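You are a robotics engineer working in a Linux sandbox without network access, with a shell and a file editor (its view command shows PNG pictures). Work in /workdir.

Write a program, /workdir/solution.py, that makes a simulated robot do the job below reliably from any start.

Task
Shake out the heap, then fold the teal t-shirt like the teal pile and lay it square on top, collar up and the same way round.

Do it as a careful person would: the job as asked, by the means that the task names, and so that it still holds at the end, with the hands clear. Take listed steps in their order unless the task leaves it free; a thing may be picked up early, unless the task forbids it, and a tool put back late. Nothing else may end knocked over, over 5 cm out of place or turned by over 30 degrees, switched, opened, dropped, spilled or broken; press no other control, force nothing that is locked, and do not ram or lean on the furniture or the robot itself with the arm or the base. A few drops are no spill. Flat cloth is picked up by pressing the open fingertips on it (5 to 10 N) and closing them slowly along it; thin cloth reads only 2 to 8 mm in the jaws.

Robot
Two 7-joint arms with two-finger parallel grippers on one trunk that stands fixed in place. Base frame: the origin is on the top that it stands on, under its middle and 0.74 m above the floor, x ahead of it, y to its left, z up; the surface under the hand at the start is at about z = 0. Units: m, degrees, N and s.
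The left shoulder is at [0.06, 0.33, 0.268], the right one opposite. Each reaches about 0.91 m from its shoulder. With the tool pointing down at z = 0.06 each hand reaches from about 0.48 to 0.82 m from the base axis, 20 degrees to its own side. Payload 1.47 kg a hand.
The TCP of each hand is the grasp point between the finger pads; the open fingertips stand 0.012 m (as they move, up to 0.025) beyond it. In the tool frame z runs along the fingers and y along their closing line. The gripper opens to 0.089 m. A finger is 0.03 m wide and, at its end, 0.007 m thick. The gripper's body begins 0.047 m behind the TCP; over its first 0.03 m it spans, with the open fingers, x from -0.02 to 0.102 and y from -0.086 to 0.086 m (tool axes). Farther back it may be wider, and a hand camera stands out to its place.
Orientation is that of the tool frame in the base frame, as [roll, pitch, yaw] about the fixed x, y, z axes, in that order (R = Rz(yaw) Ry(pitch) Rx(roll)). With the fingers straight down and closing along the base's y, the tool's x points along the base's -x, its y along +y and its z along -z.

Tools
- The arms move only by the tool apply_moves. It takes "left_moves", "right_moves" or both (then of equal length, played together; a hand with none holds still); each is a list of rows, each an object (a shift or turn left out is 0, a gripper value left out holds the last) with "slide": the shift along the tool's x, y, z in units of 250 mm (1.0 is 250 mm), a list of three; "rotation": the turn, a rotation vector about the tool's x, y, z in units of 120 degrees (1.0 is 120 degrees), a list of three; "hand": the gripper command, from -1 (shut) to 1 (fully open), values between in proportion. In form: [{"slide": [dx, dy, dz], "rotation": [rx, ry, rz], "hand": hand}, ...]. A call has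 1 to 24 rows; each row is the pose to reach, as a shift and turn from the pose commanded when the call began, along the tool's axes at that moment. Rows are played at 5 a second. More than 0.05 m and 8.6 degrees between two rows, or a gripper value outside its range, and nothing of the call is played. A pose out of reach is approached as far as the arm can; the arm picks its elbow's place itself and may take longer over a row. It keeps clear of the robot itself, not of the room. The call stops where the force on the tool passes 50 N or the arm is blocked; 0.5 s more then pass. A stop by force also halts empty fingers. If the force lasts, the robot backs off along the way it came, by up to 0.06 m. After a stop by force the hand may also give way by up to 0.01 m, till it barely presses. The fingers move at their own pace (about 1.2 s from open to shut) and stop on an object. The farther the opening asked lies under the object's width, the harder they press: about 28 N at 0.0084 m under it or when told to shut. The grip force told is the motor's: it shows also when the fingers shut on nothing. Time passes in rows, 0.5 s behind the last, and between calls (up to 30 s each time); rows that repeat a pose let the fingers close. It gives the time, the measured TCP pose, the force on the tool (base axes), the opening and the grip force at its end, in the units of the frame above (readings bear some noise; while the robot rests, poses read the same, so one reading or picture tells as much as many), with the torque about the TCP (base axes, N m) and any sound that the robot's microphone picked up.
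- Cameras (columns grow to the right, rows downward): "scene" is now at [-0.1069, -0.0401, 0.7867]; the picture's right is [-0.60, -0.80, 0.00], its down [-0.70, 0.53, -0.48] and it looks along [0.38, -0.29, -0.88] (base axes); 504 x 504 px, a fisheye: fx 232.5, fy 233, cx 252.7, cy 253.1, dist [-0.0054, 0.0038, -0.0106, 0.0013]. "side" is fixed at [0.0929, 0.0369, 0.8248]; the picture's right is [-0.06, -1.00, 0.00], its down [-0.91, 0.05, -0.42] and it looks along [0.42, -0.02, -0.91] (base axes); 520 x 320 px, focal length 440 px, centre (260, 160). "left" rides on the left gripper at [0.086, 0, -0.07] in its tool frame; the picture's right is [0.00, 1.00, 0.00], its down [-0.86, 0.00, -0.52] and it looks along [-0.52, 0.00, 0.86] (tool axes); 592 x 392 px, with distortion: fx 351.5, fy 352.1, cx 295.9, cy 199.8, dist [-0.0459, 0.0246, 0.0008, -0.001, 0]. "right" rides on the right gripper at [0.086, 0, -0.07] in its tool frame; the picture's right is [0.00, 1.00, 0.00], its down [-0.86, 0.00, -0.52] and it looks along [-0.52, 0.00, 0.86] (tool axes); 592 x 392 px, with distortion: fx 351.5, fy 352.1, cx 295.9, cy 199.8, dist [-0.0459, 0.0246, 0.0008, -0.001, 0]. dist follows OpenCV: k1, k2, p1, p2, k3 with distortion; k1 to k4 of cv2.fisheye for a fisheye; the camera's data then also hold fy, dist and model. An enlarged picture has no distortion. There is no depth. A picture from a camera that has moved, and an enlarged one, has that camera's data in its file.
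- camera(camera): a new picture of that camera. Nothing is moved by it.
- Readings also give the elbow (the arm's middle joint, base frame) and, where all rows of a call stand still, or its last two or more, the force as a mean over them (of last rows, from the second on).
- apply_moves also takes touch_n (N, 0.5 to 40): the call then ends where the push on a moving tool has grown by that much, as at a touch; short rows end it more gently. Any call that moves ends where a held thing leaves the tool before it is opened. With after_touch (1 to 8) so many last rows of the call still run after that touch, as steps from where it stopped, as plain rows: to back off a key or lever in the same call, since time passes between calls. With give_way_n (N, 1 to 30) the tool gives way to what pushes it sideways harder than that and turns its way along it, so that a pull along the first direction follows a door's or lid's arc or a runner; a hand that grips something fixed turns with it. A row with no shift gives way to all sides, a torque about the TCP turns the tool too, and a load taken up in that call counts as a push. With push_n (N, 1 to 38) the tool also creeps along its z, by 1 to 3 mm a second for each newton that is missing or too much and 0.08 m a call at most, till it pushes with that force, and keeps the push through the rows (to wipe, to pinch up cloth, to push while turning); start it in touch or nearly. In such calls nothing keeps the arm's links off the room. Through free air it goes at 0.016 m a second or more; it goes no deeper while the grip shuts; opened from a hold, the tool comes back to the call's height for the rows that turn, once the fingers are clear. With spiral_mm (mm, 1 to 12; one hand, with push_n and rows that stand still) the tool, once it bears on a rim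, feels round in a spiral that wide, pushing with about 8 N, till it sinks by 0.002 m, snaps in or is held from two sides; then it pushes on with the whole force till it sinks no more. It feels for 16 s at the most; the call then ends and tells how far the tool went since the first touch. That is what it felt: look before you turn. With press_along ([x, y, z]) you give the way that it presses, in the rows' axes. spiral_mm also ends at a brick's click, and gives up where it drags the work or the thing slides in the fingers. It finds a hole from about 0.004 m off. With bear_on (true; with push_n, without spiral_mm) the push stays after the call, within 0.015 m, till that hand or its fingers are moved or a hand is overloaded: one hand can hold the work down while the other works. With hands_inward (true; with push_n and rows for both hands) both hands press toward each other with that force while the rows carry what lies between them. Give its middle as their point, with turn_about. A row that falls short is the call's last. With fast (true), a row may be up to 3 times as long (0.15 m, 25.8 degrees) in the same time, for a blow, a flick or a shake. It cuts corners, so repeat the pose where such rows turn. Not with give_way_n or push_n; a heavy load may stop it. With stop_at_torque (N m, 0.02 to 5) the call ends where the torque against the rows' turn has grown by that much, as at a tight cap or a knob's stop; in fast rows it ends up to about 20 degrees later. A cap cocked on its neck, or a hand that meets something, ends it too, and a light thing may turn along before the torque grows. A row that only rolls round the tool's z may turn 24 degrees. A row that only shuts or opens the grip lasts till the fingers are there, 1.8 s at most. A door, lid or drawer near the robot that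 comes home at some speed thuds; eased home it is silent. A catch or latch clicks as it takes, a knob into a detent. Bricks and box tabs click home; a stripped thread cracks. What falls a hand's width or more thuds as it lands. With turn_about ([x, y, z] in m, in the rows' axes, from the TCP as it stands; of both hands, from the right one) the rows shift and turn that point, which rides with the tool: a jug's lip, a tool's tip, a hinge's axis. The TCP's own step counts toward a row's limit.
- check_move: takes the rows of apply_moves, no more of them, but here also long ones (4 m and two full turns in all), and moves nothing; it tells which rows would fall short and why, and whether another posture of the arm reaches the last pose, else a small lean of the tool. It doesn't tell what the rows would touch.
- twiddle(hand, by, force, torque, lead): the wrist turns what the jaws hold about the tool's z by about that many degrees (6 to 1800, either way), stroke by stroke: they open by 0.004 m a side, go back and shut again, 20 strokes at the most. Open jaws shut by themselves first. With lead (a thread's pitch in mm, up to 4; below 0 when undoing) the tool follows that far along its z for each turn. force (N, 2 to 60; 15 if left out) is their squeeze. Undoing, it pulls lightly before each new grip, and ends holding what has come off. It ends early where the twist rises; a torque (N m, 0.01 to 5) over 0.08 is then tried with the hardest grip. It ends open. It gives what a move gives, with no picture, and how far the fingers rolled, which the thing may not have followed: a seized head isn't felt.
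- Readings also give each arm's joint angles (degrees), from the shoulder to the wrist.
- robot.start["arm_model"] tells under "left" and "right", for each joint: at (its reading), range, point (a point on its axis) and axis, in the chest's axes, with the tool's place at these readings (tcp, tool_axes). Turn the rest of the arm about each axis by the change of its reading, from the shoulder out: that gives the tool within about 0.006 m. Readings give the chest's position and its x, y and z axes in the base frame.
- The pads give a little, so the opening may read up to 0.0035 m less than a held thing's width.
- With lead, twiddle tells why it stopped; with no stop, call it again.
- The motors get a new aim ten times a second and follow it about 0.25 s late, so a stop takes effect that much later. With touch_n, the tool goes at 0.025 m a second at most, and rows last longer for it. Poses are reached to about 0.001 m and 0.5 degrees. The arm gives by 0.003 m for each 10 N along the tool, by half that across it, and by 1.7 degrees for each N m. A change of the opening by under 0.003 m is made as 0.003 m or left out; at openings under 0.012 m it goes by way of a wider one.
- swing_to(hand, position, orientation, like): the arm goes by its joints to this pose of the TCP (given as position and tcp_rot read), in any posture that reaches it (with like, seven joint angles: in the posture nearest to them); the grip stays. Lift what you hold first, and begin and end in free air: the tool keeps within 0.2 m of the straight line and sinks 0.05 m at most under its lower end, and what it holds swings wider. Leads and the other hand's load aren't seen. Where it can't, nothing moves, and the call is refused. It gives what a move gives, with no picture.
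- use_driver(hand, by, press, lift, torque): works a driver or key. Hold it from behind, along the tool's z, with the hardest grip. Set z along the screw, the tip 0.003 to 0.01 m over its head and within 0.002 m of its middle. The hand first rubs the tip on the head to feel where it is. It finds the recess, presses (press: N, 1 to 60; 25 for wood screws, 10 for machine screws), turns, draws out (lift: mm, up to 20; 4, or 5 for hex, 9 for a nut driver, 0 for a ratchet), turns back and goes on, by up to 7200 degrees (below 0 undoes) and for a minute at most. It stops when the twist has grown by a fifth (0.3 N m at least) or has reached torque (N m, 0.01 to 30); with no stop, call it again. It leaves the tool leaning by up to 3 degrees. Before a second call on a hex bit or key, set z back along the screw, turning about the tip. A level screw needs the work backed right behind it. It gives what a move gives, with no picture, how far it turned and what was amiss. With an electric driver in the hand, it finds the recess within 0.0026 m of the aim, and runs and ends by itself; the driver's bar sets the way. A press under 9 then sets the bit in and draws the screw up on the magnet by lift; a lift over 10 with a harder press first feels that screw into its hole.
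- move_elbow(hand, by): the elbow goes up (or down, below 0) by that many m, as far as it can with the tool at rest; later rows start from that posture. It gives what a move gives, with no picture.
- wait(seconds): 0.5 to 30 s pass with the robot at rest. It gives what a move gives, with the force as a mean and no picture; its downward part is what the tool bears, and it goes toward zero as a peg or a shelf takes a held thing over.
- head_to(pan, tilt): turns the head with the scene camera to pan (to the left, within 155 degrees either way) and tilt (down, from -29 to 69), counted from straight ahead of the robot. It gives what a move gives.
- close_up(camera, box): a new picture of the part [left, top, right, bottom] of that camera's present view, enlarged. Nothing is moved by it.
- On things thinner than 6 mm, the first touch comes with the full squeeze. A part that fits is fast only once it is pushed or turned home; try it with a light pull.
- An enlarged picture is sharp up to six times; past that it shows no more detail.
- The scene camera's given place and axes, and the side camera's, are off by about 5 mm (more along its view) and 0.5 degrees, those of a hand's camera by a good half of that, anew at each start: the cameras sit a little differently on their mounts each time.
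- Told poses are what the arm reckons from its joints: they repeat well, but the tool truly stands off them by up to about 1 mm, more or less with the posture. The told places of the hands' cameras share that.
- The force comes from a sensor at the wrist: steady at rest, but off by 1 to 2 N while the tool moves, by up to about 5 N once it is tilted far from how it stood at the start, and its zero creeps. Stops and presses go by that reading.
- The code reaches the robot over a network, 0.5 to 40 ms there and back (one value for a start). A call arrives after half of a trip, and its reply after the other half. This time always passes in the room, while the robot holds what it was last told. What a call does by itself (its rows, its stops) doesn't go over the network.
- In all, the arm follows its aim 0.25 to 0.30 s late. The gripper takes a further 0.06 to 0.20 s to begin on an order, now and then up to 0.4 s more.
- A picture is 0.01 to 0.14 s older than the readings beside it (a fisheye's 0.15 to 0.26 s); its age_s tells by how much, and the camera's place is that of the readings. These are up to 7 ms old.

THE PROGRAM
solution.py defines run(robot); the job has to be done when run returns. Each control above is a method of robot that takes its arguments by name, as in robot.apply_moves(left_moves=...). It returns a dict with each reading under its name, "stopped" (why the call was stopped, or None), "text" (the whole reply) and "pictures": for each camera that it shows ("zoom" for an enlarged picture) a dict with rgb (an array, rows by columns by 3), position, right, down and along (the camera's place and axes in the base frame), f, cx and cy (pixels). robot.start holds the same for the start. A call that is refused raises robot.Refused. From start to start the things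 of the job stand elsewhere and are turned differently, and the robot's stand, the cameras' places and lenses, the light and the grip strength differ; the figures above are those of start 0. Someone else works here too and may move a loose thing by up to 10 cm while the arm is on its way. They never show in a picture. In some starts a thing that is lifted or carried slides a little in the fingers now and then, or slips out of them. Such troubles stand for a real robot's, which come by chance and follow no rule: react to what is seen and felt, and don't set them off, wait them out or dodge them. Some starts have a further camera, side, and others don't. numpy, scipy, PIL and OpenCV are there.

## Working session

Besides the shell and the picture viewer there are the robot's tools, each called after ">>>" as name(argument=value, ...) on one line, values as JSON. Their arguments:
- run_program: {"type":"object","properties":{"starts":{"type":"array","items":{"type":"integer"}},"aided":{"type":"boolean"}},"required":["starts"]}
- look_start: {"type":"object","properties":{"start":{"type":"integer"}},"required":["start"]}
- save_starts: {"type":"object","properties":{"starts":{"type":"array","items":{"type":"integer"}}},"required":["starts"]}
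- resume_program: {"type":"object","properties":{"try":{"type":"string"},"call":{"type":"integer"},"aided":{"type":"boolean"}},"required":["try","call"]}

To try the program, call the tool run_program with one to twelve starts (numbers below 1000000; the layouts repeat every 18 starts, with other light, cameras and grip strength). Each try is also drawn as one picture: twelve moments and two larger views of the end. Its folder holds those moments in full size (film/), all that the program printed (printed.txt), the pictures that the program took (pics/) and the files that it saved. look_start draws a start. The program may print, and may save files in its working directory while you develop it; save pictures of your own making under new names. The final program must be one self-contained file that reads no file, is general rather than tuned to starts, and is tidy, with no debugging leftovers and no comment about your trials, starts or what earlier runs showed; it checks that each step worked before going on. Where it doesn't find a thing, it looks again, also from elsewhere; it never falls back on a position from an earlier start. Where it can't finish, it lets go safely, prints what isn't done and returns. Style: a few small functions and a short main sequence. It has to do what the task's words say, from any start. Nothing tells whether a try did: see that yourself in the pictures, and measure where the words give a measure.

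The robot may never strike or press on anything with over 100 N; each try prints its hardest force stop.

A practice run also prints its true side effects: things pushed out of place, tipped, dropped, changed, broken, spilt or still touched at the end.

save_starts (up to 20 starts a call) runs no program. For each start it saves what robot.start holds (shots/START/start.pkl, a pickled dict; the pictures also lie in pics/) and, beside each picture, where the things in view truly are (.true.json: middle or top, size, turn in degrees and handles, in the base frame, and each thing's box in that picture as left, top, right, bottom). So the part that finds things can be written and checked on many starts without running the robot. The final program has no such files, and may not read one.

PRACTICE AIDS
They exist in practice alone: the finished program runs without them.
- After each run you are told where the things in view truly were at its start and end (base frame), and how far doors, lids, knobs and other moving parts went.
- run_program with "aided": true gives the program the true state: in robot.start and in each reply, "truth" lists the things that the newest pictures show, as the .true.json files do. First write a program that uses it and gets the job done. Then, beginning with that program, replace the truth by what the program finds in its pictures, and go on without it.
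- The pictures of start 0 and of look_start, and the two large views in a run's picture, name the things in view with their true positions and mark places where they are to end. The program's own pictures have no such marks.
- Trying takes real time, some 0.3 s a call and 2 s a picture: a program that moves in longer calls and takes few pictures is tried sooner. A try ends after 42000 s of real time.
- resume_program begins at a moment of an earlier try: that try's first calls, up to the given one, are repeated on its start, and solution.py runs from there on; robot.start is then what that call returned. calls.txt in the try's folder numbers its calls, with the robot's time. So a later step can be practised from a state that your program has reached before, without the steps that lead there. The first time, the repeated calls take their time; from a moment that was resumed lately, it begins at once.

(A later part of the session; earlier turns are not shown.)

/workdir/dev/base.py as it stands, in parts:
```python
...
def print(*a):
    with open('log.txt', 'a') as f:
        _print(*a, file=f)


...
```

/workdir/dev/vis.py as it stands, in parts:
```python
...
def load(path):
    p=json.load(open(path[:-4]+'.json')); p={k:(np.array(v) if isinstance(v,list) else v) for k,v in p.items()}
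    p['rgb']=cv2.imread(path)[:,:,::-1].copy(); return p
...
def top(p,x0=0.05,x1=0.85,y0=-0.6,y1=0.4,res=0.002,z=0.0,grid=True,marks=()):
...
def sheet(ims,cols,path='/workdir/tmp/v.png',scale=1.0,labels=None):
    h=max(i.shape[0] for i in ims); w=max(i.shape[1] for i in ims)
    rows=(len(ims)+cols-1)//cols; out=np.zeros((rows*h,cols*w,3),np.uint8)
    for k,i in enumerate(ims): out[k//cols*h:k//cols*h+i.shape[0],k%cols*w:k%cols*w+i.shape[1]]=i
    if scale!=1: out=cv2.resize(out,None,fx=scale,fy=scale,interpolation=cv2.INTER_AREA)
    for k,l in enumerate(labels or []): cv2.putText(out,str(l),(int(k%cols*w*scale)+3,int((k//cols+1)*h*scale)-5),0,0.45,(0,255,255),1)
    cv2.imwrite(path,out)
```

```bash
cd /workdir; cat > dev/show.py <<'EOF'
import sys,glob,os
sys.path.insert(0,'/workdir/dev')
from vis import *
run=sys.argv[1]; pat=sys.argv[2] if len(sys.argv)>2 else 's*'; scale=float(sys.argv[3]) if len(sys.argv)>3 else 0.5
rows=[];labels=[]
dirs=sorted(glob.glob(f'/workdir/runs/{run}*'))
fs=[sorted(glob.glob(f'{d}/{pat}.png')) for d in dirs]
n=max(len(f) for f in fs)
if len(sys.argv)>4: n=int(sys.argv[4]); fs=[sum(fs,[])]
ims=[]
for f in fs:
    for k in range(max(n,len(f))):
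        if k<len(f): ims.append(cv2.resize(cv2.imread(f[k]),(504,504))); labels.append(f[k].split('start')[-1][:-4])
        else: ims.append(np.zeros((504,504,3),np.uint8)); labels.append('')
sheet(ims,n,scale=scale,labels=labels)
EOF
python3 dev/show.py 006; for s in 11 1; do cut -c1-250 runs/006_start$s/log.txt; done; grep -E "pinched t|stopped|s2_up" runs/006_start{0,3,15,9}/log.txt | cut -c1-250
```

```text
start 11
over t=6.2 real=74 | l [0.5359, -0.0182, 0.0361] [180.0, 0.1, 24.7] w=0.0296 F=[0.1, 0.1, 0.3] | r [0.3615, -0.1237, 0.0357] [179.9, -0.3, -169.7] w=0.0296 F=[0.1, 0.1, 0.0]
pinched t=10.5 real=318 | l [0.5379, -0.0192, 0.0298] [179.8, -0.3, 24.8] w=0.0041 F=[-0.7, 1.1, 7.6] | r [0.3632, -0.1229, 0.0282] [179.8, 0.4, -170.2] w=0.0041 F=[0.2, -1.0, 7.3]
s1_pinched t=10.5 real=321 | l [0.5379, -0.0192, 0.0298] [179.8, -0.3, 24.8] w=0.0041 F=[-0.7, 1.1, 7.6] | r [0.3632, -0.1229, 0.0282] [179.8, 0.4, -170.2] w=0.0041 F=[0.2, -1.0, 7.3]
     {'own_corners': [[0.455, 0.006, 0.001], [0.464, -0.066, 0.001], [0.364, -0.123, 0.007], [0.539, -0.018, 0.001]], 'neck': [0.437, -0.157, 0.005], 'lies_open': 0.19, 'top_z': 0.109, 'centre': [0.459, -0.072, 0.03]}
s2_up t=14.2 real=494 | l [0.4705, -0.0317, 0.4655] [-179.9, 0.1, 0.0] w=0.0041 F=[0.3, -1.0, -0.2] | r [0.4727, -0.3709, 0.4683] [-179.6, -0.1, 160.4] w=0.0037 F=[-0.4, 0.6, -0.6]
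     {'own_corners': [[0.447, -0.054, 0.173], [0.506, -0.321, 0.19], [0.474, -0.371, 0.447], [0.476, -0.031, 0.431]], 'neck': [0.47, -0.193, 0.326], 'lies_open': 0.13, 'top_z': 0.458, 'centre': [0.469, -0.188, 0.359]}
spread 0.210 t=15.4 real=540 | l [0.4686, 0.0024, 0.4699] [179.5, 0.2, -0.1] w=0.0044 F=[1.3, -10.2, -0.4] | r [0.4704, -0.4082, 0.4694] [-180.0, -0.5, 161.1] w=0.0048 F=[-1.1, 10.3, -0.5]
s3_spread t=15.4 real=543 | l [0.4686, 0.0024, 0.4699] [179.5, 0.2, -0.1] w=0.0044 F=[1.3, -10.2, -0.4] | r [0.4704, -0.4082, 0.4694] [-180.0, -0.5, 161.1] w=0.0048 F=[-1.1, 10.3, -0.5]
     {'own_corners': [[0.44, -0.055, 0.191], [0.46, -0.332, 0.206], [0.473, -0.409, 0.447], [0.474, 0.002, 0.435]], 'neck': [0.466, -0.189, 0.358], 'lies_open': 0.14, 'top_z': 0.463, 'centre': [0.464, -0.183, 0.377]}
s4_shaken t=18.3 real=671 | l [0.4691, -0.0014, 0.4685] [179.7, 0.2, 0.0] w=0.0044 F=[1.2, -8.1, -1.0] | r [0.4703, -0.4042, 0.4688] [-179.9, -0.4, 160.9] w=0.0044 F=[-0.8, 7.9, -0.5]
     {'own_corners': [[0.437, -0.056, 0.188], [0.461, -0.333, 0.202], [0.473, -0.405, 0.446], [0.475, -0.002, 0.434]], 'neck': [0.466, -0.19, 0.354], 'lies_open': 0.14, 'top_z': 0.462, 'centre': [0.464, -0.184, 0.374]}
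s5_laid t=22.5 real=829 | l [0.6192, -0.0038, 0.0637] [179.4, 0.0, 0.0] w=0.0044 F=[1.2, -7.6, -0.1] | r [0.6192, -0.4058, 0.0605] [179.8, -0.9, 161.0] w=0.0044 F=[-0.9, 7.7, -0.1]
     {'own_corners': [[0.358, -0.057, 0.002], [0.395, -0.358, 0.009], [0.622, -0.407, 0.038], [0.624, -0.004, 0.029]], 'neck': [0.545, -0.196, 0.002], 'lies_open': 0.59, 'top_z': 0.056, 'centre': [0.556, -0.189, 0.018]}
s6_free t=26.2 real=916 | l [0.3541, 0.354, 0.3027] [179.7, -0.2, 0.0] w=0.0400 F=[0.1, 0.1, 0.1] | r [0.3473, -0.5489, 0.2999] [-179.8, 0.0, 160.6] w=0.0400 F=[0.0, -0.3, 0.0]
     {'own_corners': [[0.352, -0.056, 0.002], [0.408, -0.358, 0.01], [0.678, -0.388, 0.008], [0.613, 0.012, 0.006]], 'neck': [0.541, -0.185, 0.002], 'lies_open': 0.65, 'top_z': 0.043, 'centre': [0.561, -0.173, 0.009]}
start 1
over t=6.3 real=60 | l [0.5396, 0.0821, 0.0359] [179.9, 0.1, 24.8] w=0.0601 F=[-0.1, 0.5, -0.1] | r [0.3652, -0.0215, 0.0357] [179.9, -0.3, -170.0] w=0.0601 F=[-0.2, -0.2, 0.2]
pinched t=15.3 real=537 | l [0.541, 0.0819, 0.027] [-180.0, 0.1, 25.2] w=0.0059 F=[-0.9, 1.9, 6.9] | r [0.366, -0.0192, 0.0295] [179.5, 0.6, -170.0] w=0.0079 F=[0.4, 1.3, 6.8]
s1_pinched t=15.3 real=541 | l [0.541, 0.0819, 0.027] [-180.0, 0.1, 25.2] w=0.0059 F=[-0.9, 1.9, 6.9] | r [0.366, -0.0192, 0.0295] [179.5, 0.6, -170.0] w=0.0079 F=[0.4, 1.3, 6.8]
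     {'own_corners': [[0.445, -0.046, 0.001], [0.437, 0.026, 0.002], [0.539, 0.08, 0.015], [0.365, -0.019, 0.013]], 'neck': [0.462, 0.117, 0.005], 'lies_open': 0.18, 'top_z': 0.108, 'centre': [0.443, 0.031, 0.03]}
s2_up t=18.9 real=723 | l [0.4675, 0.0744, 0.4649] [179.6, -0.2, -0.2] w=0.0053 F=[0.7, -1.2, -0.6] | r [0.4732, -0.2648, 0.466] [-179.2, -0.6, 160.3] w=0.0076 F=[-0.5, 1.6, -0.9]
     {'own_corners': [[0.527, -0.252, 0.198], [0.46, 0.026, 0.22], [0.465, 0.074, 0.454], [0.471, -0.264, 0.45]], 'neck': [0.467, -0.114, 0.334], 'lies_open': 0.15, 'top_z': 0.467, 'centre': [0.476, -0.118, 0.375]}
spread 0.210 t=20.1 real=772 | l [0.4696, 0.1073, 0.471] [178.9, -0.3, -0.1] w=0.0063 F=[1.3, -12.4, 0.0] | r [0.47, -0.2998, 0.4706] [-179.8, -0.8, 161.5] w=0.0079 F=[-1.8, 13.3, -0.6]
s3_spread t=20.1 real=774 | l [0.4696, 0.1073, 0.471] [178.9, -0.3, -0.1] w=0.0063 F=[1.3, -12.4, 0.0] | r [0.47, -0.2998, 0.4706] [-179.8, -0.8, 161.5] w=0.0079 F=[-1.8, 13.3, -0.6]
     {'own_corners': [[0.507, -0.254, 0.214], [0.474, 0.032, 0.239], [0.468, 0.107, 0.459], [0.468, -0.299, 0.454]], 'neck': [0.488, -0.118, 0.368], 'lies_open': 0.15, 'top_z': 0.475, 'centre': [0.481, -0.124, 0.392]}
s4_shaken t=23.1 real=879 | l [0.4402, 0.1042, 0.4709] [179.1, -0.3, -0.1] w=0.0059 F=[1.4, -9.9, 0.0] | r [0.44, -0.2958, 0.4704] [-179.7, -0.6, 161.1] w=0.0079 F=[-1.5, 10.5, -0.5]
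     {'own_corners': [[0.479, -0.258, 0.213], [0.445, 0.033, 0.235], [0.438, 0.104, 0.46], [0.438, -0.295, 0.455]], 'neck': [0.455, -0.118, 0.365], 'lies_open': 0.15, 'top_z': 0.475, 'centre': [0.45, -0.124, 0.39]}
s5_laid t=27.3 real=1009 | l [0.6187, 0.1029, 0.0613] [179.0, -0.2, -0.2] w=0.0059 F=[1.6, -10.3, 0.0] | r [0.6201, -0.2979, 0.0608] [-179.8, -0.8, 161.3] w=0.0079 F=[-1.5, 10.7, -0.6]
     {'own_corners': [[0.435, -0.294, 0.002], [0.424, 0.019, 0.007], [0.617, 0.102, 0.05], [0.618, -0.297, 0.045]], 'neck': [0.567, -0.125, 0.006], 'lies_open': 0.48, 'top_z': 0.065, 'centre': [0.58, -0.131, 0.021]}
s6_free t=32.3 real=1102 | l [0.354, 0.36, 0.3046] [179.6, 0.0, -0.5] w=0.0396 F=[0.0, 0.4, 0.2] | r [0.3419, -0.5507, 0.3022] [-179.3, -0.4, 160.0] w=0.0396 F=[-0.2, 0.1, -0.2]
     {'own_corners': [[0.428, -0.299, 0.002], [0.459, 0.014, 0.006], [0.547, 0.012, 0.005], [0.64, -0.328, 0.029]], 'neck': [0.576, -0.146, 0.006], 'lies_open': 0.52, 'top_z': 0.043, 'centre': [0.59, -0.165, 0.01]}
runs/006_start0/log.txt:pinched t=12.0 real=372 | l [0.5409, -0.0182, 0.0281] [179.8, -0.1, 25.3] w=0.0044 F=[-0.6, 1.5, 7.4] | r [0.3664, -0.1217, 0.03] [179.5, 0.6, -170.2] w=0.0072 F=[0.4, 0.6, 7.0]
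runs/006_start0/log.txt:s1_pinched t=12.0 real=375 | l [0.5409, -0.0182, 0.0281] [179.8, -0.1, 25.3] w=0.0044 F=[-0.6, 1.5, 7.4] | r [0.3664, -0.1217, 0.03] [179.5, 0.6, -170.2] w=0.0072 F=[0.4, 0.6, 7.0]
runs/006_start0/log.txt:s2_up t=15.6 real=567 | l [0.4693, -0.0284, 0.4649] [179.9, 0.1, 0.1] w=0.0044 F=[0.3, -1.1, -0.7] | r [0.471, -0.363, 0.4698] [-179.6, -0.1, 160.4] w=0.0068 F=[0.0, 0.6, -0.2]
runs/006_start3/log.txt:pinched t=12.6 real=380 | l [0.5363, -0.0176, 0.0302] [179.3, 0.0, 24.9] w=0.0064 F=[0.0, 0.1, 6.6] | r [0.3627, -0.1219, 0.027] [179.8, 0.7, -170.2] w=0.0048 F=[0.5, -2.0, 7.3]
runs/006_start3/log.txt:s1_pinched t=12.6 real=384 | l [0.5363, -0.0176, 0.0302] [179.3, 0.0, 24.9] w=0.0064 F=[0.0, 0.1, 6.6] | r [0.3627, -0.1219, 0.027] [179.8, 0.7, -170.2] w=0.0048 F=[0.5, -2.0, 7.3]
runs/006_start3/log.txt:s2_up t=16.9 real=597 | l [0.469, -0.0362, 0.4637] [-179.8, 0.1, 0.1] w=0.0059 F=[0.7, -0.6, -0.4] | r [0.4738, -0.3711, 0.4676] [-179.8, -0.4, 160.4] w=0.0048 F=[-0.3, 0.4, 0.1]
runs/006_start15/log.txt:pinched t=12.9 real=335 | l [0.351, 0.3494, 0.3502] [-179.7, -0.2, -60.0] w=0.0396 F=[0.4, -0.2, 0.1] | r [0.3658, -0.1206, 0.0299] [179.6, 0.3, 180.0] w=0.0050 F=[0.1, 1.3, 7.5]
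runs/006_start15/log.txt:s2_up t=17.5 real=533 | l [0.3511, 0.3494, 0.3502] [-179.7, -0.2, -60.0] w=0.0396 F=[0.4, -0.3, 0.1] | r [0.5522, -0.1934, 0.7174] [-176.5, 79.7, -176.5] w=0.0050 F=[0.6, -0.2, -1.0]
runs/006_start9/log.txt:s2_up t=11.7 real=277 | l [0.3501, 0.3503, 0.3502] [-179.9, -0.3, -60.1] w=0.0400 F=[-0.4, 0.0, -0.1] | r [0.4683, -0.1961, 0.5202] [-179.9, 0.0, 150.0] w=0.0048 F=[0.0, 0.4, -0.7]
```

View /workdir/tmp/v.png

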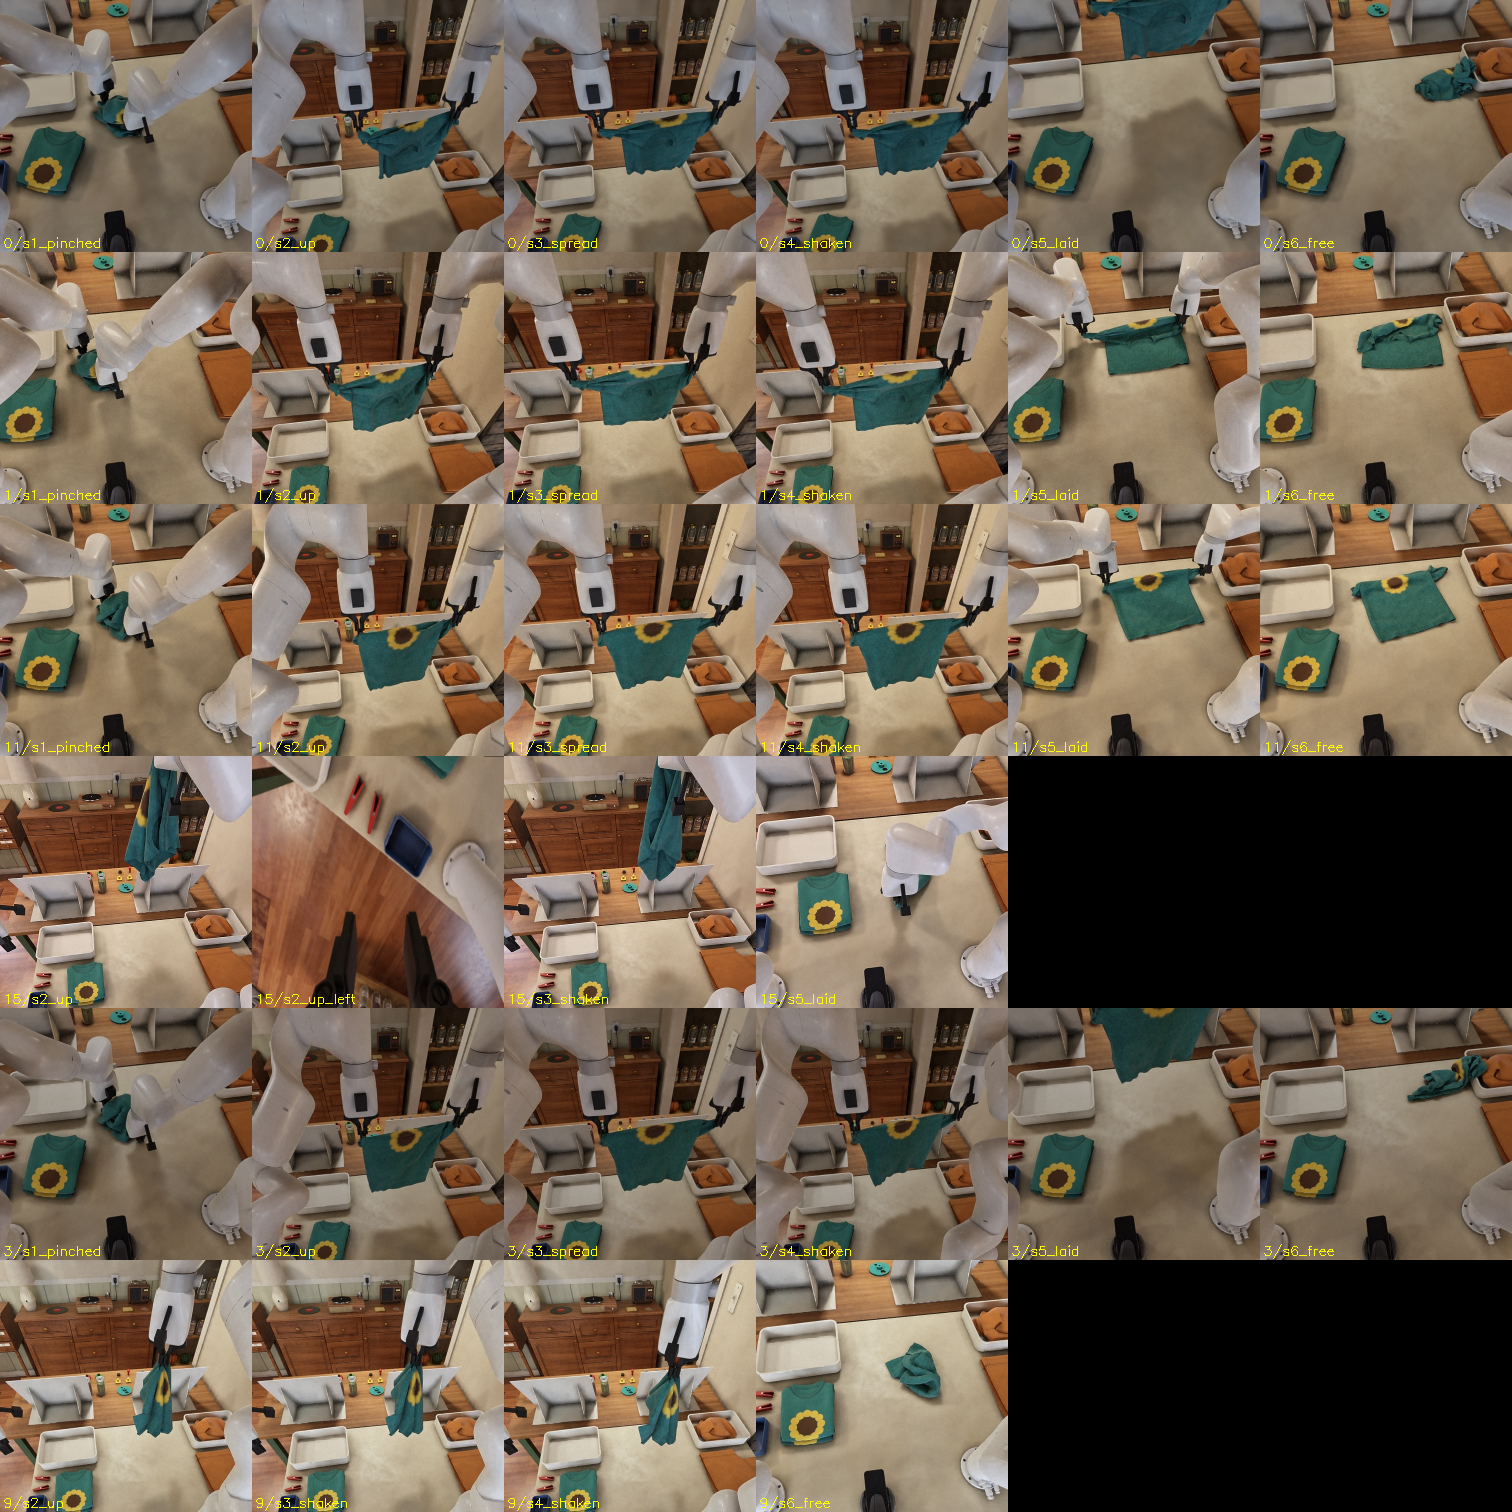

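```bash
cd /workdir; grep -E "s4_|s5_|stopped" runs/006_start{0,3}/log.txt | cut -c1-250;  grep -A1 -E "s2_|s3_" runs/006_start15/log.txt | cut -c1-250; cd dev; python3 -c "
from vis import *
ims=[]
for s,t in ((11,'s6_free'),(1,'s6_free')):
    p,tr,r=pickle.load(open(f'../runs/006_start{s}/{t}.pkl','rb'))
    sh=[o for o in tr if o['name']=='teal t-shirt'][0]
    ims.append(top(p,0.25,0.8,-0.47,0.13,0.0012,marks=sh['own_corners']+[sh['neck']]))
ims.append(cv2.imread('../runs/006_start11/s3_spread.png'))
ims.append(cv2.imread('../runs/006_start0/s4_shaken.png'))
ims.append(cv2.imread('../runs/006_start15/s2_up.png'))
ims.append(cv2.imread('../runs/006_start9/s3_shaken.png'))
sheet(ims,3)
p,tr,r=pickle.load(open(f'../runs/006_start0/s5_laid.pkl','rb')); print(r['text'][:900])
"
```

```text
runs/006_start0/log.txt:s4_shaken t=19.5 real=757 | l [0.4684, 0.0038, 0.4706] [179.6, 0.2, -0.1] w=0.0052 F=[1.3, -9.0, -0.7] | r [0.4705, -0.397, 0.469] [-180.0, -0.3, 161.1] w=0.0072 F=[-0.6, 9.3, -0.4]
runs/006_start0/log.txt:s5_laid t=20.5 real=799 | l [0.5162, 0.0043, 0.454] [179.4, 0.1, 0.0] w=0.0052 F=[2.2, -10.3, -0.6] | r [0.5455, -0.3963, 0.4443] [180.0, -0.5, 161.3] w=0.0072 F=[-1.8, 10.4, 0.2]
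runs/006_start3/log.txt:s4_shaken t=19.4 real=724 | l [0.5054, 0.0004, 0.4607] [180.0, -0.1, 0.2] w=0.0067 F=[3.2, -11.5, -1.3] | r [0.5696, -0.4033, 0.441] [179.9, -0.6, 161.3] w=0.0059 F=[-3.0, 11.7, 1.0]
runs/006_start3/log.txt:s5_laid t=20.2 real=760 | l [0.5074, 0.0006, 0.4579] [180.0, -0.1, 0.2] w=0.0067 F=[3.9, -12.2, -1.0] | r [0.5821, -0.402, 0.4345] [179.9, -0.7, 161.4] w=0.0064 F=[-4.0, 11.9, 0.5]
s2_up t=17.5 real=533 | l [0.3511, 0.3494, 0.3502] [-179.7, -0.2, -60.0] w=0.0396 F=[0.4, -0.3, 0.1] | r [0.5522, -0.1934, 0.7174] [-176.5, 79.7, -176.5] w=0.0050 F=[0.6, -0.2, -1.0]
     {'own_corners': [[0.547, -0.218, 0.505], [0.666, -0.2, 0.352], [0.622, -0.187, 0.353], [0.58, -0.195, 0.719]], 'neck': [0.591, -0.201, 0.539], 'lies_open': 0.12, 'top_z': 0.744, 'centre': [0.607, -0.189, 0.557]}
s3_shaken t=19.4 real=615 | l [0.3512, 0.3491, 0.3502] [-179.6, -0.2, -60.0] w=0.0396 F=[0.5, -0.2, 0.1] | r [0.5505, -0.194, 0.7216] [-178.6, 80.3, -178.6] w=0.0047 F=[0.1, -0.4, 0.1]
     {'own_corners': [[0.536, -0.17, 0.513], [0.637, -0.23, 0.344], [0.628, -0.178, 0.356], [0.579, -0.196, 0.724]], 'neck': [0.561, -0.187, 0.546], 'lies_open': 0.14, 'top_z': 0.748, 'centre': [0.598, -0.191, 0.557]}
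time: 20.5
left_position: [0.5162, 0.0043, 0.454]
left_tcp_rot: [179.4, 0.1, 0.0]
left_force: [2.2, -10.3, -0.6]
left_ft_torque: [-0.26, -0.05, 0.34]
left_gripper_width: 0.0052
left_gripper_force: 27.5
left_joint angles: [36.7, 38.5, -5.7, 22.1, 4.7, 119.2, 34.5]
left_elbow: [0.242, 0.201, 0.4651]
left hand out of reach, approached as far as the arm can: row 2 (row 2: the arm is stretched; short by 0.031 m and 0.0 degrees)
right_position: [0.5455, -0.3963, 0.4443]
right_tcp_rot: [180.0, -0.5, 161.3]
right_force: [-1.8, 10.4, 0.2]
right_ft_torque: [0.27, 0.1, 0.25]
right_gripper_width: 0.0072
right_gripper_force: 15.8
right_joint angles: [34.1, 12.3, -51.2, 70.3, 9.8, 102.3, -175.7]
right_elbow: [0.161, -0.311, 0.5469]
left joints allow a turn about the tool's z of: [210.0, -140.0]
right joints allow a turn about the tool's z of: [360.0, 0.0]
chest position: [0.0001, -0.0002, 0.268]
chest
```

View /workdir/tmp/v.png

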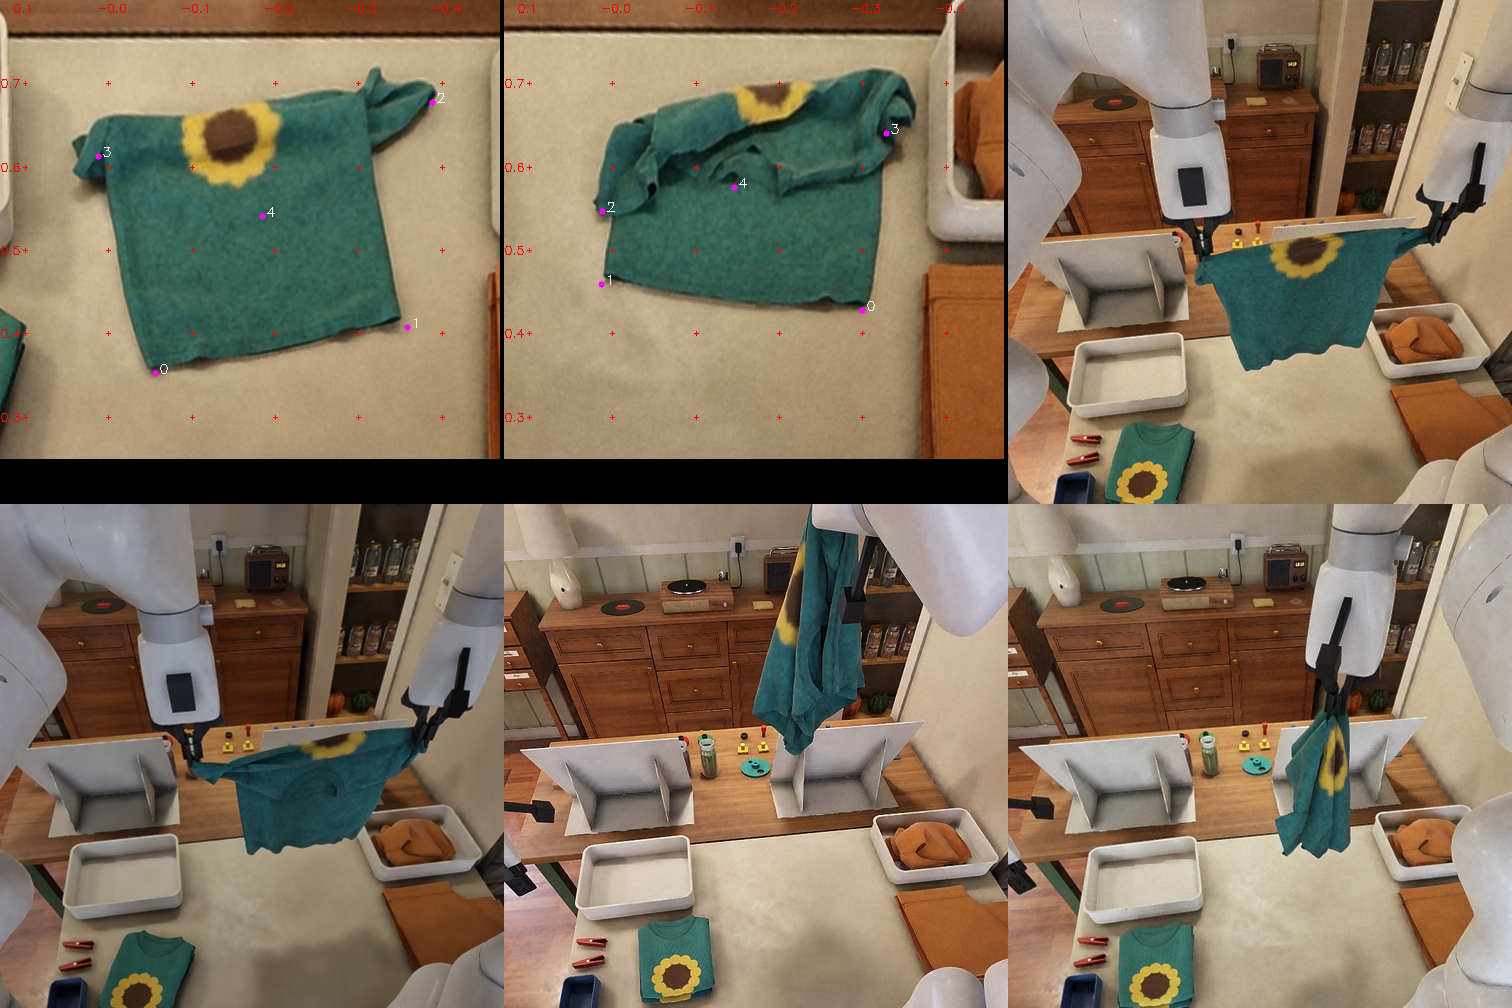

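```bash
cd /workdir
cat > dev/motion.py <<'EOF'
import time

import cv2
import numpy as np
from scipy.spatial.transform import Rotation as Rot

HANDS = ('left', 'right')
SHOULDER = {'left': np.array([0.06, 0.33, 0.268]), 'right': np.array([0.06, -0.33, 0.268])}
TIP = 0.024          # fingertips beyond the TCP while the jaws are less than half open
PINCH = 0.035        # opening from which cloth is pinched


class Trouble(Exception):
    """A step did not come out as it should."""


def unit(v):
    v = np.asarray(v, float)
    return v / max(np.linalg.norm(v), 1e-9)


def heading(v):
    return np.degrees(np.arctan2(v[1], v[0]))


def way(angle):
    return np.array([np.cos(np.radians(angle)), np.sin(np.radians(angle))])


def at(xy, z):
    return np.array([xy[0], xy[1], z], float)


def needed_lean(hand, p):
    """How far the fingers must point away from the shoulder (degrees, as a level vector) for p to be in easy reach."""
    d = p - SHOULDER[hand]
    out = np.hypot(d[0], d[1])
    for lean in np.radians(np.arange(0, 86, 0.5)):
        for a in (lean, -lean):
            wrist = (out - 0.247 * np.sin(a) - 0.076 * np.cos(a), d[2] + 0.247 * np.cos(a) - 0.076 * np.sin(a))
            if 0.165 <= np.hypot(*wrist) <= 0.625 and wrist[0] > 0.09:
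                return np.degrees(a) * d[:2] / out
    return 85 * d[:2] / out


def tool_rotation(hand, pose):
    """pose: x, y, z, yaw, tilt x, tilt y. At yaw 0 the fingers close along y and the camera is on the robot's side."""
    lean = pose[4:6] + needed_lean(hand, pose[:3])
    return Rot.from_rotvec([lean[1], -lean[0], 0], degrees=True) * Rot.from_euler('yz', [180, pose[3]], degrees=True)


def to(p=None, yaw=None, tilt=None, grip=None):
    """A waypoint; what is left out stays as it is."""
    return p, yaw, tilt, grip


class Arms:
    """Moves both hands along waypoints given in the base frame."""

    def __init__(self, robot):
        self.robot = robot
        self.reply = robot.start
        self.pose = {h: np.r_[self.position(h), (self.reply[h + '_tcp_rot'][2] + 360) % 360 - 180, 0, 0] for h in HANDS}

    def position(self, hand):
        return np.array(self.reply[hand + '_position'], float)

    def rotation(self, hand):
        return Rot.from_euler('xyz', self.reply[hand + '_tcp_rot'], degrees=True)

    def opening(self, hand):
        return self.reply[hand + '_gripper_width']

    def force(self, hand):
        return np.array(self.reply[hand + '_force'], float)

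    def rows(self, hand, steps):
        p0, back = self.position(hand), self.rotation(hand).inv()
        rows = []
        for pose, grip in steps:
            row = {'slide': (back.apply(pose[:3] - p0) / 0.25).tolist(),
                   'rotation': ((back * tool_rotation(hand, pose)).as_rotvec(degrees=True) / 120).tolist()}
            if grip is not None:
                row['hand'] = float(np.clip(grip / 0.0445 - 1, -1, 1))
            rows.append(row)
        return rows

    def play(self, steps, **options):
        """steps: for each hand a list of (pose, grip), one a row."""
        while steps:
            count = min(24, len(next(iter(steps.values()))))
            for h, todo in steps.items():
                back = self.rotation(h).inv()
                far = [k for k, (pose, _) in enumerate(todo[:count]) if (back * tool_rotation(h, pose)).magnitude() > 2.0]
                count = max(1, min([count] + far))
            self.reply = self.robot.apply_moves(**{h + '_moves': self.rows(h, s[:count]) for h, s in steps.items()}, **options)
            for h in steps:
                self.pose[h] = steps[h][count - 1][0].copy()
            miss = max(np.linalg.norm(self.position(h) - self.pose[h][:3]) for h in steps)
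            if self.reply['stopped'] or (miss > 0.015 and 'push_n' not in options):
                for h in steps:
                    self.settle(h)
                raise Trouble(self.reply['stopped'] or 'a hand fell short: ' + ' '.join(
                    line for line in self.reply['text'].splitlines() if 'row' in line))
            steps = {h: s[count:] for h, s in steps.items() if s[count:]}

    def settle(self, hand):
        """Take the measured pose as the planned one."""
        rot, pose = self.rotation(hand), self.pose[hand]
        fingers = rot.apply([0, 0, 1])
        lean = unit(fingers[:2]) * np.degrees(np.arccos(np.clip(-fingers[2], -1, 1)))
        upright = Rot.from_rotvec([-lean[1], lean[0], 0], degrees=True) * rot
        yaw = heading(upright.apply([-1, 0, 0]))
        p = self.position(hand)
        self.pose[hand] = np.r_[p, pose[3] + (yaw - pose[3] + 180) % 360 - 180, lean - needed_lean(hand, p)]

    def move(self, speed=0.22, fast=False, **ways):
        """Straight from waypoint to waypoint, the hands together, at about that many m a second."""
        ways = {h: w if isinstance(w, list) else [w] for h, w in ways.items()}
        last = {h: self.pose[h] for h in ways}
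        steps = {h: [] for h in ways}
        stride, turn = (0.13, 22) if fast else (speed / 5, 7.2)
        for points in zip(*ways.values()):
            goal = {}
            for h, (p, yaw, tilt, _) in zip(ways, points):
                goal[h] = np.r_[last[h][:3] if p is None else p, last[h][3] if yaw is None else yaw,
                                last[h][4:] if tilt is None else tilt]
            share = np.linspace(0, 1, 25)
            cost = np.zeros(24)
            for h in ways:
                poses = last[h] + np.outer(share, goal[h] - last[h])
                rots = Rot.concatenate([tool_rotation(h, q) for q in poses])
                cost = np.maximum(cost, np.degrees((rots[:-1].inv() * rots[1:]).magnitude()) / turn)
                cost = np.maximum(cost, np.linalg.norm(goal[h][:3] - last[h][:3]) / 24 / stride)
            total = np.r_[0, np.cumsum(cost + 1e-6)]
            count = max(1, int(np.ceil(total[-1] - 1e-3)))
            for h, point in zip(ways, points):
                steps[h] += [(last[h] + t * (goal[h] - last[h]), point[3])
                             for t in np.interp(np.linspace(0, total[-1], count + 1)[1:], total, share)]
                last[h] = goal[h]
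        self.play(steps, **({'fast': True} if fast else {}))
EOF
python3 - <<'EOF'
import pickle
ids={i:(lambda s:s['left_position']+s['right_position'])(pickle.load(open(f'/workdir/shots/{i}/start.pkl','rb'))) for i in range(18)}
open('/workdir/dev/dbg.py','w').write('''
import pickle
IDS = %r
T0 = time.time()
_print = print
def print(*a):
    with open('log.txt', 'a') as f:
        _print(*a, file=f)

def start_id(robot):
    p = np.array(robot.start['left_position'] + robot.start['right_position'])
    return min(IDS, key=lambda i: np.abs(np.array(IDS[i]) - p).sum())

def say(b, tag='', joints=False):
    r = b.reply
    print('%%s t=%%.1f real=%%.0f' %% (tag, r['time'], time.time() - T0), *['| %%s %%s w=%%.4f F=%%s' %% (h[0], np.round(r[h + '_position'], 3).tolist(), r[h + '_gripper_width'], r[h + '_force']) + (' %%s' %% np.round(r[h + '_joint angles']).astype(int).tolist() if joints else '') for h in HANDS])

def thing(truth, name):
    c = [t for t in (truth or []) if t['name'] == name]
    return max(c, key=lambda t: t['centre'][2]) if c else None

COUNT = [0]
def snap(b, tag, box=(150, 150, 354, 354), cams=()):
    COUNT[0] += 1
    tag = 's%%02d_%%s' %% (COUNT[0], tag)
    r = b.robot.close_up(camera='scene', box=list(box))
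    p = r['pictures']['zoom']
    cv2.imwrite(tag + '.png', p['rgb'][:, :, ::-1])
    pickle.dump((p, r.get('truth'), {k: v for k, v in b.reply.items() if k != 'pictures'}), open(tag + '.pkl', 'wb'))
    say(b, tag)
    s = thing(r.get('truth'), 'teal t-shirt')
    if s:
        print('    ', {k: s[k] for k in s if k not in ('name', 'box', 'corners')})
    for c in cams:
        r = b.robot.camera(camera=c)
        q = r['pictures'][c]
        cv2.imwrite(tag + '_' + c + '.png', q['rgb'][:, :, ::-1])
        pickle.dump((q, r.get('truth'), None), open(tag + '_' + c + '.pkl', 'wb'))
    return s
''' % ids)
EOF
cat > dev/e4.py <<'EOF'

def run(robot):
    b = Arms(robot)
    sid = start_id(robot)
    b.reply = robot.head_to(pan=-8, tilt=58)
    def T(tag, **kw):
        try:
            b.move(**kw); say(b, tag, True)
        except Trouble as e:
            say(b, tag + ' TROUBLE ' + str(e), True)
    P = lambda *a: np.array(a, float)
    T('park', fast=True, left=to(P(0.33, 0.36, 0.30), 150, grip=PINCH), right=to(P(0.33, -0.52, 0.30), -150, grip=PINCH))
    snap(b, 'park')
    if sid == 3:
        T('park2', fast=True, left=to(None, 270), right=to(None, -270))
        T('hem', fast=True, left=to(P(0.37, -0.05, 0.25)), right=to(P(0.37, -0.34, 0.25)))
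        T('up', left=to(P(0.33, -0.05, 0.53)), right=to(P(0.33, -0.34, 0.53)))
        T('near', left=to(P(0.2, -0.05, 0.5)), right=to(P(0.2, -0.34, 0.5)))
        snap(b, 'near', (0, 0, 504, 504))
        T('lay', left=to(P(0.69, -0.05, 0.05)), right=to(P(0.69, -0.34, 0.05)))
        snap(b, 'lay')
        T('park3', fast=True, left=to(P(0.33, 0.36, 0.30)), right=to(P(0.33, -0.52, 0.30)))
        snap(b, 'park3')
    if sid in (11, 12):
        y = {11: -0.2, 12: -0.17}[sid]
        T('park2', fast=True, left=to(None, 270), right=to(None, -270))
        for d in (0.10, 0.08, 0.07, 0.06, 0.05):
            T('pair %.2f' % d, left=to(P(0.29, y + d, 0.2 if d == 0.1 else 0.04)), right=to(P(0.29, y - d, 0.2 if d == 0.1 else 0.04)))
        snap(b, 'pair', (100, 100, 404, 404))
        for x in (0.27, 0.25, 0.23, 0.21):
            T('near %.2f' % x, left=to(P(x, y + 0.07, 0.04)), right=to(P(x, y - 0.07, 0.04)))
        T('mid', left=[to(P(0.28, y + 0.07, 0.2)), to(P(0.45, y + 0.07, 0.25))], right=[to(P(0.28, y - 0.07, 0.2)), to(P(0.45, y - 0.07, 0.25))])
        T('far', left=to(P(0.68, y + 0.07, 0.06)), right=to(P(0.68, y - 0.07, 0.06)))
        snap(b, 'far', (100, 100, 404, 404))
        T('up', left=to(P(0.55, y + 0.07, 0.33)), right=to(P(0.55, y - 0.07, 0.33)))
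        T('pile', left=to(P(0.19, 0.2 + 0.07, 0.31)), right=to(P(0.19, 0.2 - 0.07, 0.31)))
        snap(b, 'pile', (100, 100, 404, 404))
        T('pile2', left=to(P(0.42, 0.2 + 0.07, 0.11)), right=to(P(0.42, 0.2 - 0.07, 0.11)))
    if sid == 1:
        T('park2', fast=True, left=to(None, 270), right=to(None, -270))
        T('up', left=to(P(0.55, -0.03, 0.33)), right=to(P(0.55, -0.17, 0.33)))
        T('pile', left=to(P(0.17, 0.28 + 0.07, 0.31)), right=to(P(0.17, 0.28 - 0.07, 0.31)))
        snap(b, 'pile', (100, 100, 404, 404))
        T('pile2', left=to(P(0.40, 0.28 + 0.07, 0.11)), right=to(P(0.40, 0.28 - 0.07, 0.11)))
        snap(b, 'pile2', (100, 100, 404, 404))
    if sid in (0, 9):
        T('sl', fast=True, left=to(P(0.54, -0.02, 0.2), 205), right=to(P(0.36, -0.12, 0.2), 0))
        T('up', left=to(P(0.47, 0.0, 0.40), 235), right=to(P(0.42, -0.37, 0.40), -10))
        T('turn', left=[to(P(0.58, 0.02, 0.37), 205), to(P(0.63, 0.0, 0.33), 175)], right=[to(P(0.28, -0.18, 0.37), -10), to(P(0.26, 0.03, 0.33), -20)])
        snap(b, 'turn', (100, 100, 404, 404))
        T('lay', left=to(P(0.61, -0.25, 0.13)), right=to(P(0.24, -0.22, 0.13)))
        snap(b, 'lay', (100, 100, 404, 404))
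        T('park', fast=True, left=[to(P(0.6, -0.2, 0.25)), to(P(0.33, 0.36, 0.30), 250)], right=[to(P(0.28, -0.22, 0.25)), to(P(0.33, -0.52, 0.30), -200)])
        ly, ry = (180, -360 + 40) if sid == 0 else (0, -180)
        ly, ry = (0, -180) if sid == 0 else (200, -180)
        T('swap', fast=True, left=to(P(0.28, 0.03, 0.25), ly), right=to(P(0.59, 0.0, 0.25), ry))
        T('swapdown', left=to(P(0.28, 0.03, 0.13)), right=to(P(0.59, 0.0, 0.13)))
        snap(b, 'swap', (100, 100, 404, 404))
        T('swapup', left=[to(P(0.30, 0.05, 0.3), ly - 20), to(P(0.35, -0.05, 0.52), ly - 40)], right=[to(P(0.55, -0.1, 0.3), ry - 40), to(P(0.35, -0.34, 0.52), ry - 90)])
        snap(b, 'swapup', (100, 100, 404, 404))
EOF
cat dev/motion.py dev/dbg.py dev/e4.py > solution.py; python3 -c "import solution"
```

```text
(no output)
```

>>> run_program(starts=[3,11,1,0,9])

```text
start 3: the program ran to its end; ended at 21 s after 14 calls; force stops 0; side effects: none; picture: runs/007_start3/film.png
truly, at the start (base frame, m): teal t-shirt middle [0.459, -0.073, 0.032], its own corners (two of the hem, then the upper outer ends) [[0.455, 0.006, 0.001], [0.464, -0.066, 0.001], [0.361, -0.123, 0.001], [0.536, -0.018, 0.001]], the middle of its top edge [0.437, -0.157, 0.005], 20% lying open; folded teal t-shirt middle [0.306, 0.182, 0.031], turned -103.0 degrees; folded teal t-shirt middle [0.304, 0.184, 0.01], turned -105.0 degrees; laundry tray middle [0.61, 0.212, 0.03], turned -91.0 degrees; storm peg middle [0.42, 0.37, 0.008], turned -100.0 degrees; storm peg middle [0.36, 0.37, 0.008], turned -82.0 degrees; peg tin middle [0.25, 0.37, 0.02], turned -90.0 degrees
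truly, at the end (base frame, m): teal t-shirt middle [0.459, -0.073, 0.032], its own corners (two of the hem, then the upper outer ends) [[0.455, 0.006, 0.001], [0.464, -0.066, 0.001], [0.361, -0.123, 0.001], [0.536, -0.018, 0.001]], the middle of its top edge [0.437, -0.157, 0.005], 20% lying open; folded orange shorts middle [0.329, -0.624, 0.024], turned -89.0 degrees; storm peg middle [0.36, 0.37, 0.008], turned -82.0 degrees; peg tin middle [0.25, 0.37, 0.02], turned -90.0 degrees; storm peg middle [0.42, 0.37, 0.008], turned -100.0 degrees; folded orange shorts middle [0.309, -0.627, 0.008], turned -91.0 degrees; folded teal t-shirt middle [0.306, 0.182, 0.031], turned -103.0 degrees; folded teal t-shirt middle [0.304, 0.184, 0.01], turned -105.0 degrees; orange shorts middle [0.613, -0.6, 0.038], its own corners (two of the hem, then the upper outer ends) [[0.568, -0.589, 0.005], [0.577, -0.719, 0.005], [0.681, -0.718, 0.01], [0.707, -0.57, 0.006]], the middle of its top edge [0.634, -0.675, 0.005], 18% lying open; laundry tray middle [0.62, -0.62, 0.03], turned -90.0 degrees; laundry tray middle [0.61, 0.212, 0.03], turned -91.0 degrees

start 11: the program ran to its end; ended at 35 s after 23 calls; force stops 0; side effects: none; picture: runs/007_start11/film.png
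truly, at the start (base frame, m): teal t-shirt middle [0.459, -0.073, 0.032], its own corners (two of the hem, then the upper outer ends) [[0.455, 0.006, 0.001], [0.464, -0.066, 0.001], [0.361, -0.123, 0.001], [0.536, -0.018, 0.001]], the middle of its top edge [0.437, -0.157, 0.005], 20% lying open; folded teal t-shirt middle [0.324, 0.196, 0.031], turned -103.0 degrees; folded teal t-shirt middle [0.323, 0.197, 0.01], turned -106.0 degrees; laundry tray middle [0.607, 0.254, 0.03], turned -89.0 degrees; storm peg middle [0.42, 0.37, 0.008], turned -100.0 degrees; storm peg middle [0.36, 0.37, 0.008], turned -82.0 degrees; peg tin middle [0.25, 0.37, 0.02], turned -90.0 degrees
truly, at the end (base frame, m): teal t-shirt middle [0.459, -0.073, 0.032], its own corners (two of the hem, then the upper outer ends) [[0.455, 0.006, 0.001], [0.464, -0.066, 0.001], [0.361, -0.123, 0.001], [0.536, -0.018, 0.001]], the middle of its top edge [0.437, -0.157, 0.005], 20% lying open; folded teal t-shirt middle [0.324, 0.196, 0.031], turned -103.0 degrees; storm peg middle [0.42, 0.37, 0.008], turned -100.0 degrees; storm peg middle [0.36, 0.37, 0.008], turned -82.0 degrees; folded teal t-shirt middle [0.323, 0.197, 0.01], turned -106.0 degrees; laundry tray middle [0.607, 0.254, 0.03], turned -89.0 degrees; peg tin middle [0.25, 0.37, 0.02], turned -90.0 degrees

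start 1: the program ran to its end; ended at 17 s after 11 calls; force stops 0; side effects: none; picture: runs/007_start1/film.png
truly, at the start (base frame, m): teal t-shirt middle [0.441, 0.033, 0.032], its own corners (two of the hem, then the upper outer ends) [[0.445, -0.046, 0.001], [0.436, 0.026, 0.001], [0.539, 0.082, 0.001], [0.364, -0.022, 0.001]], the middle of its top edge [0.463, 0.117, 0.005], 21% lying open; folded teal t-shirt middle [0.319, 0.274, 0.031], turned -91.0 degrees; folded teal t-shirt middle [0.318, 0.276, 0.01], turned -93.0 degrees; storm peg middle [0.36, 0.47, 0.008], turned -82.0 degrees; storm peg middle [0.42, 0.47, 0.008], turned -100.0 degrees; peg tin middle [0.25, 0.47, 0.02], turned -90.0 degrees; laundry tray middle [0.597, 0.339, 0.03], turned -88.0 degrees
truly, at the end (base frame, m): teal t-shirt middle [0.441, 0.033, 0.032], its own corners (two of the hem, then the upper outer ends) [[0.445, -0.046, 0.001], [0.436, 0.026, 0.001], [0.539, 0.082, 0.001], [0.364, -0.022, 0.001]], the middle of its top edge [0.463, 0.117, 0.005], 21% lying open; folded teal t-shirt middle [0.319, 0.274, 0.031], turned -91.0 degrees; folded teal t-shirt middle [0.318, 0.276, 0.01], turned -93.0 degrees; storm peg middle [0.42, 0.47, 0.008], turned -100.0 degrees; storm peg middle [0.36, 0.47, 0.008], turned -82.0 degrees; peg tin middle [0.25, 0.47, 0.02], turned -90.0 degrees; laundry tray middle [0.597, 0.339, 0.03], turned -88.0 degrees

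start 0: the program ran to its end; ended at 35 s after 20 calls; force stops 0; side effects: none; picture: runs/007_start0/film.png
truly, at the start (base frame, m): teal t-shirt middle [0.441, -0.067, 0.032], its own corners (two of the hem, then the upper outer ends) [[0.445, -0.146, 0.001], [0.436, -0.074, 0.001], [0.539, -0.018, 0.001], [0.364, -0.122, 0.001]], the middle of its top edge [0.463, 0.017, 0.005], 21% lying open; folded teal t-shirt middle [0.304, 0.184, 0.031], turned -110.0 degrees; folded teal t-shirt middle [0.303, 0.191, 0.01], turned -113.0 degrees; laundry tray middle [0.619, 0.245, 0.03], turned -90.0 degrees; storm peg middle [0.42, 0.37, 0.008], turned -100.0 degrees; storm peg middle [0.36, 0.37, 0.008], turned -82.0 degrees; peg tin middle [0.25, 0.37, 0.02], turned -90.0 degrees
truly, at the end (base frame, m): teal t-shirt middle [0.441, -0.067, 0.032], its own corners (two of the hem, then the upper outer ends) [[0.445, -0.146, 0.001], [0.436, -0.074, 0.001], [0.539, -0.018, 0.001], [0.364, -0.122, 0.001]], the middle of its top edge [0.463, 0.017, 0.005], 21% lying open

start 9: the program ran to its end; ended at 29 s after 18 calls; force stops 0; side effects: none; picture: runs/007_start9/film.png
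truly, at the start (base frame, m): teal t-shirt middle [0.441, -0.067, 0.032], its own corners (two of the hem, then the upper outer ends) [[0.445, -0.146, 0.001], [0.436, -0.074, 0.001], [0.539, -0.018, 0.001], [0.364, -0.122, 0.001]], the middle of its top edge [0.463, 0.017, 0.005], 21% lying open; folded teal t-shirt middle [0.326, 0.198, 0.031], turned -89.0 degrees; folded teal t-shirt middle [0.325, 0.201, 0.01], turned -92.0 degrees; laundry tray middle [0.593, 0.233, 0.03], turned -88.0 degrees; storm peg middle [0.36, 0.37, 0.008], turned -82.0 degrees; storm peg middle [0.42, 0.37, 0.008], turned -100.0 degrees; peg tin middle [0.25, 0.37, 0.02], turned -90.0 degrees
truly, at the end (base frame, m): teal t-shirt middle [0.441, -0.067, 0.032], its own corners (two of the hem, then the upper outer ends) [[0.445, -0.146, 0.001], [0.436, -0.074, 0.001], [0.539, -0.018, 0.001], [0.364, -0.122, 0.001]], the middle of its top edge [0.463, 0.017, 0.005], 21% lying open
```

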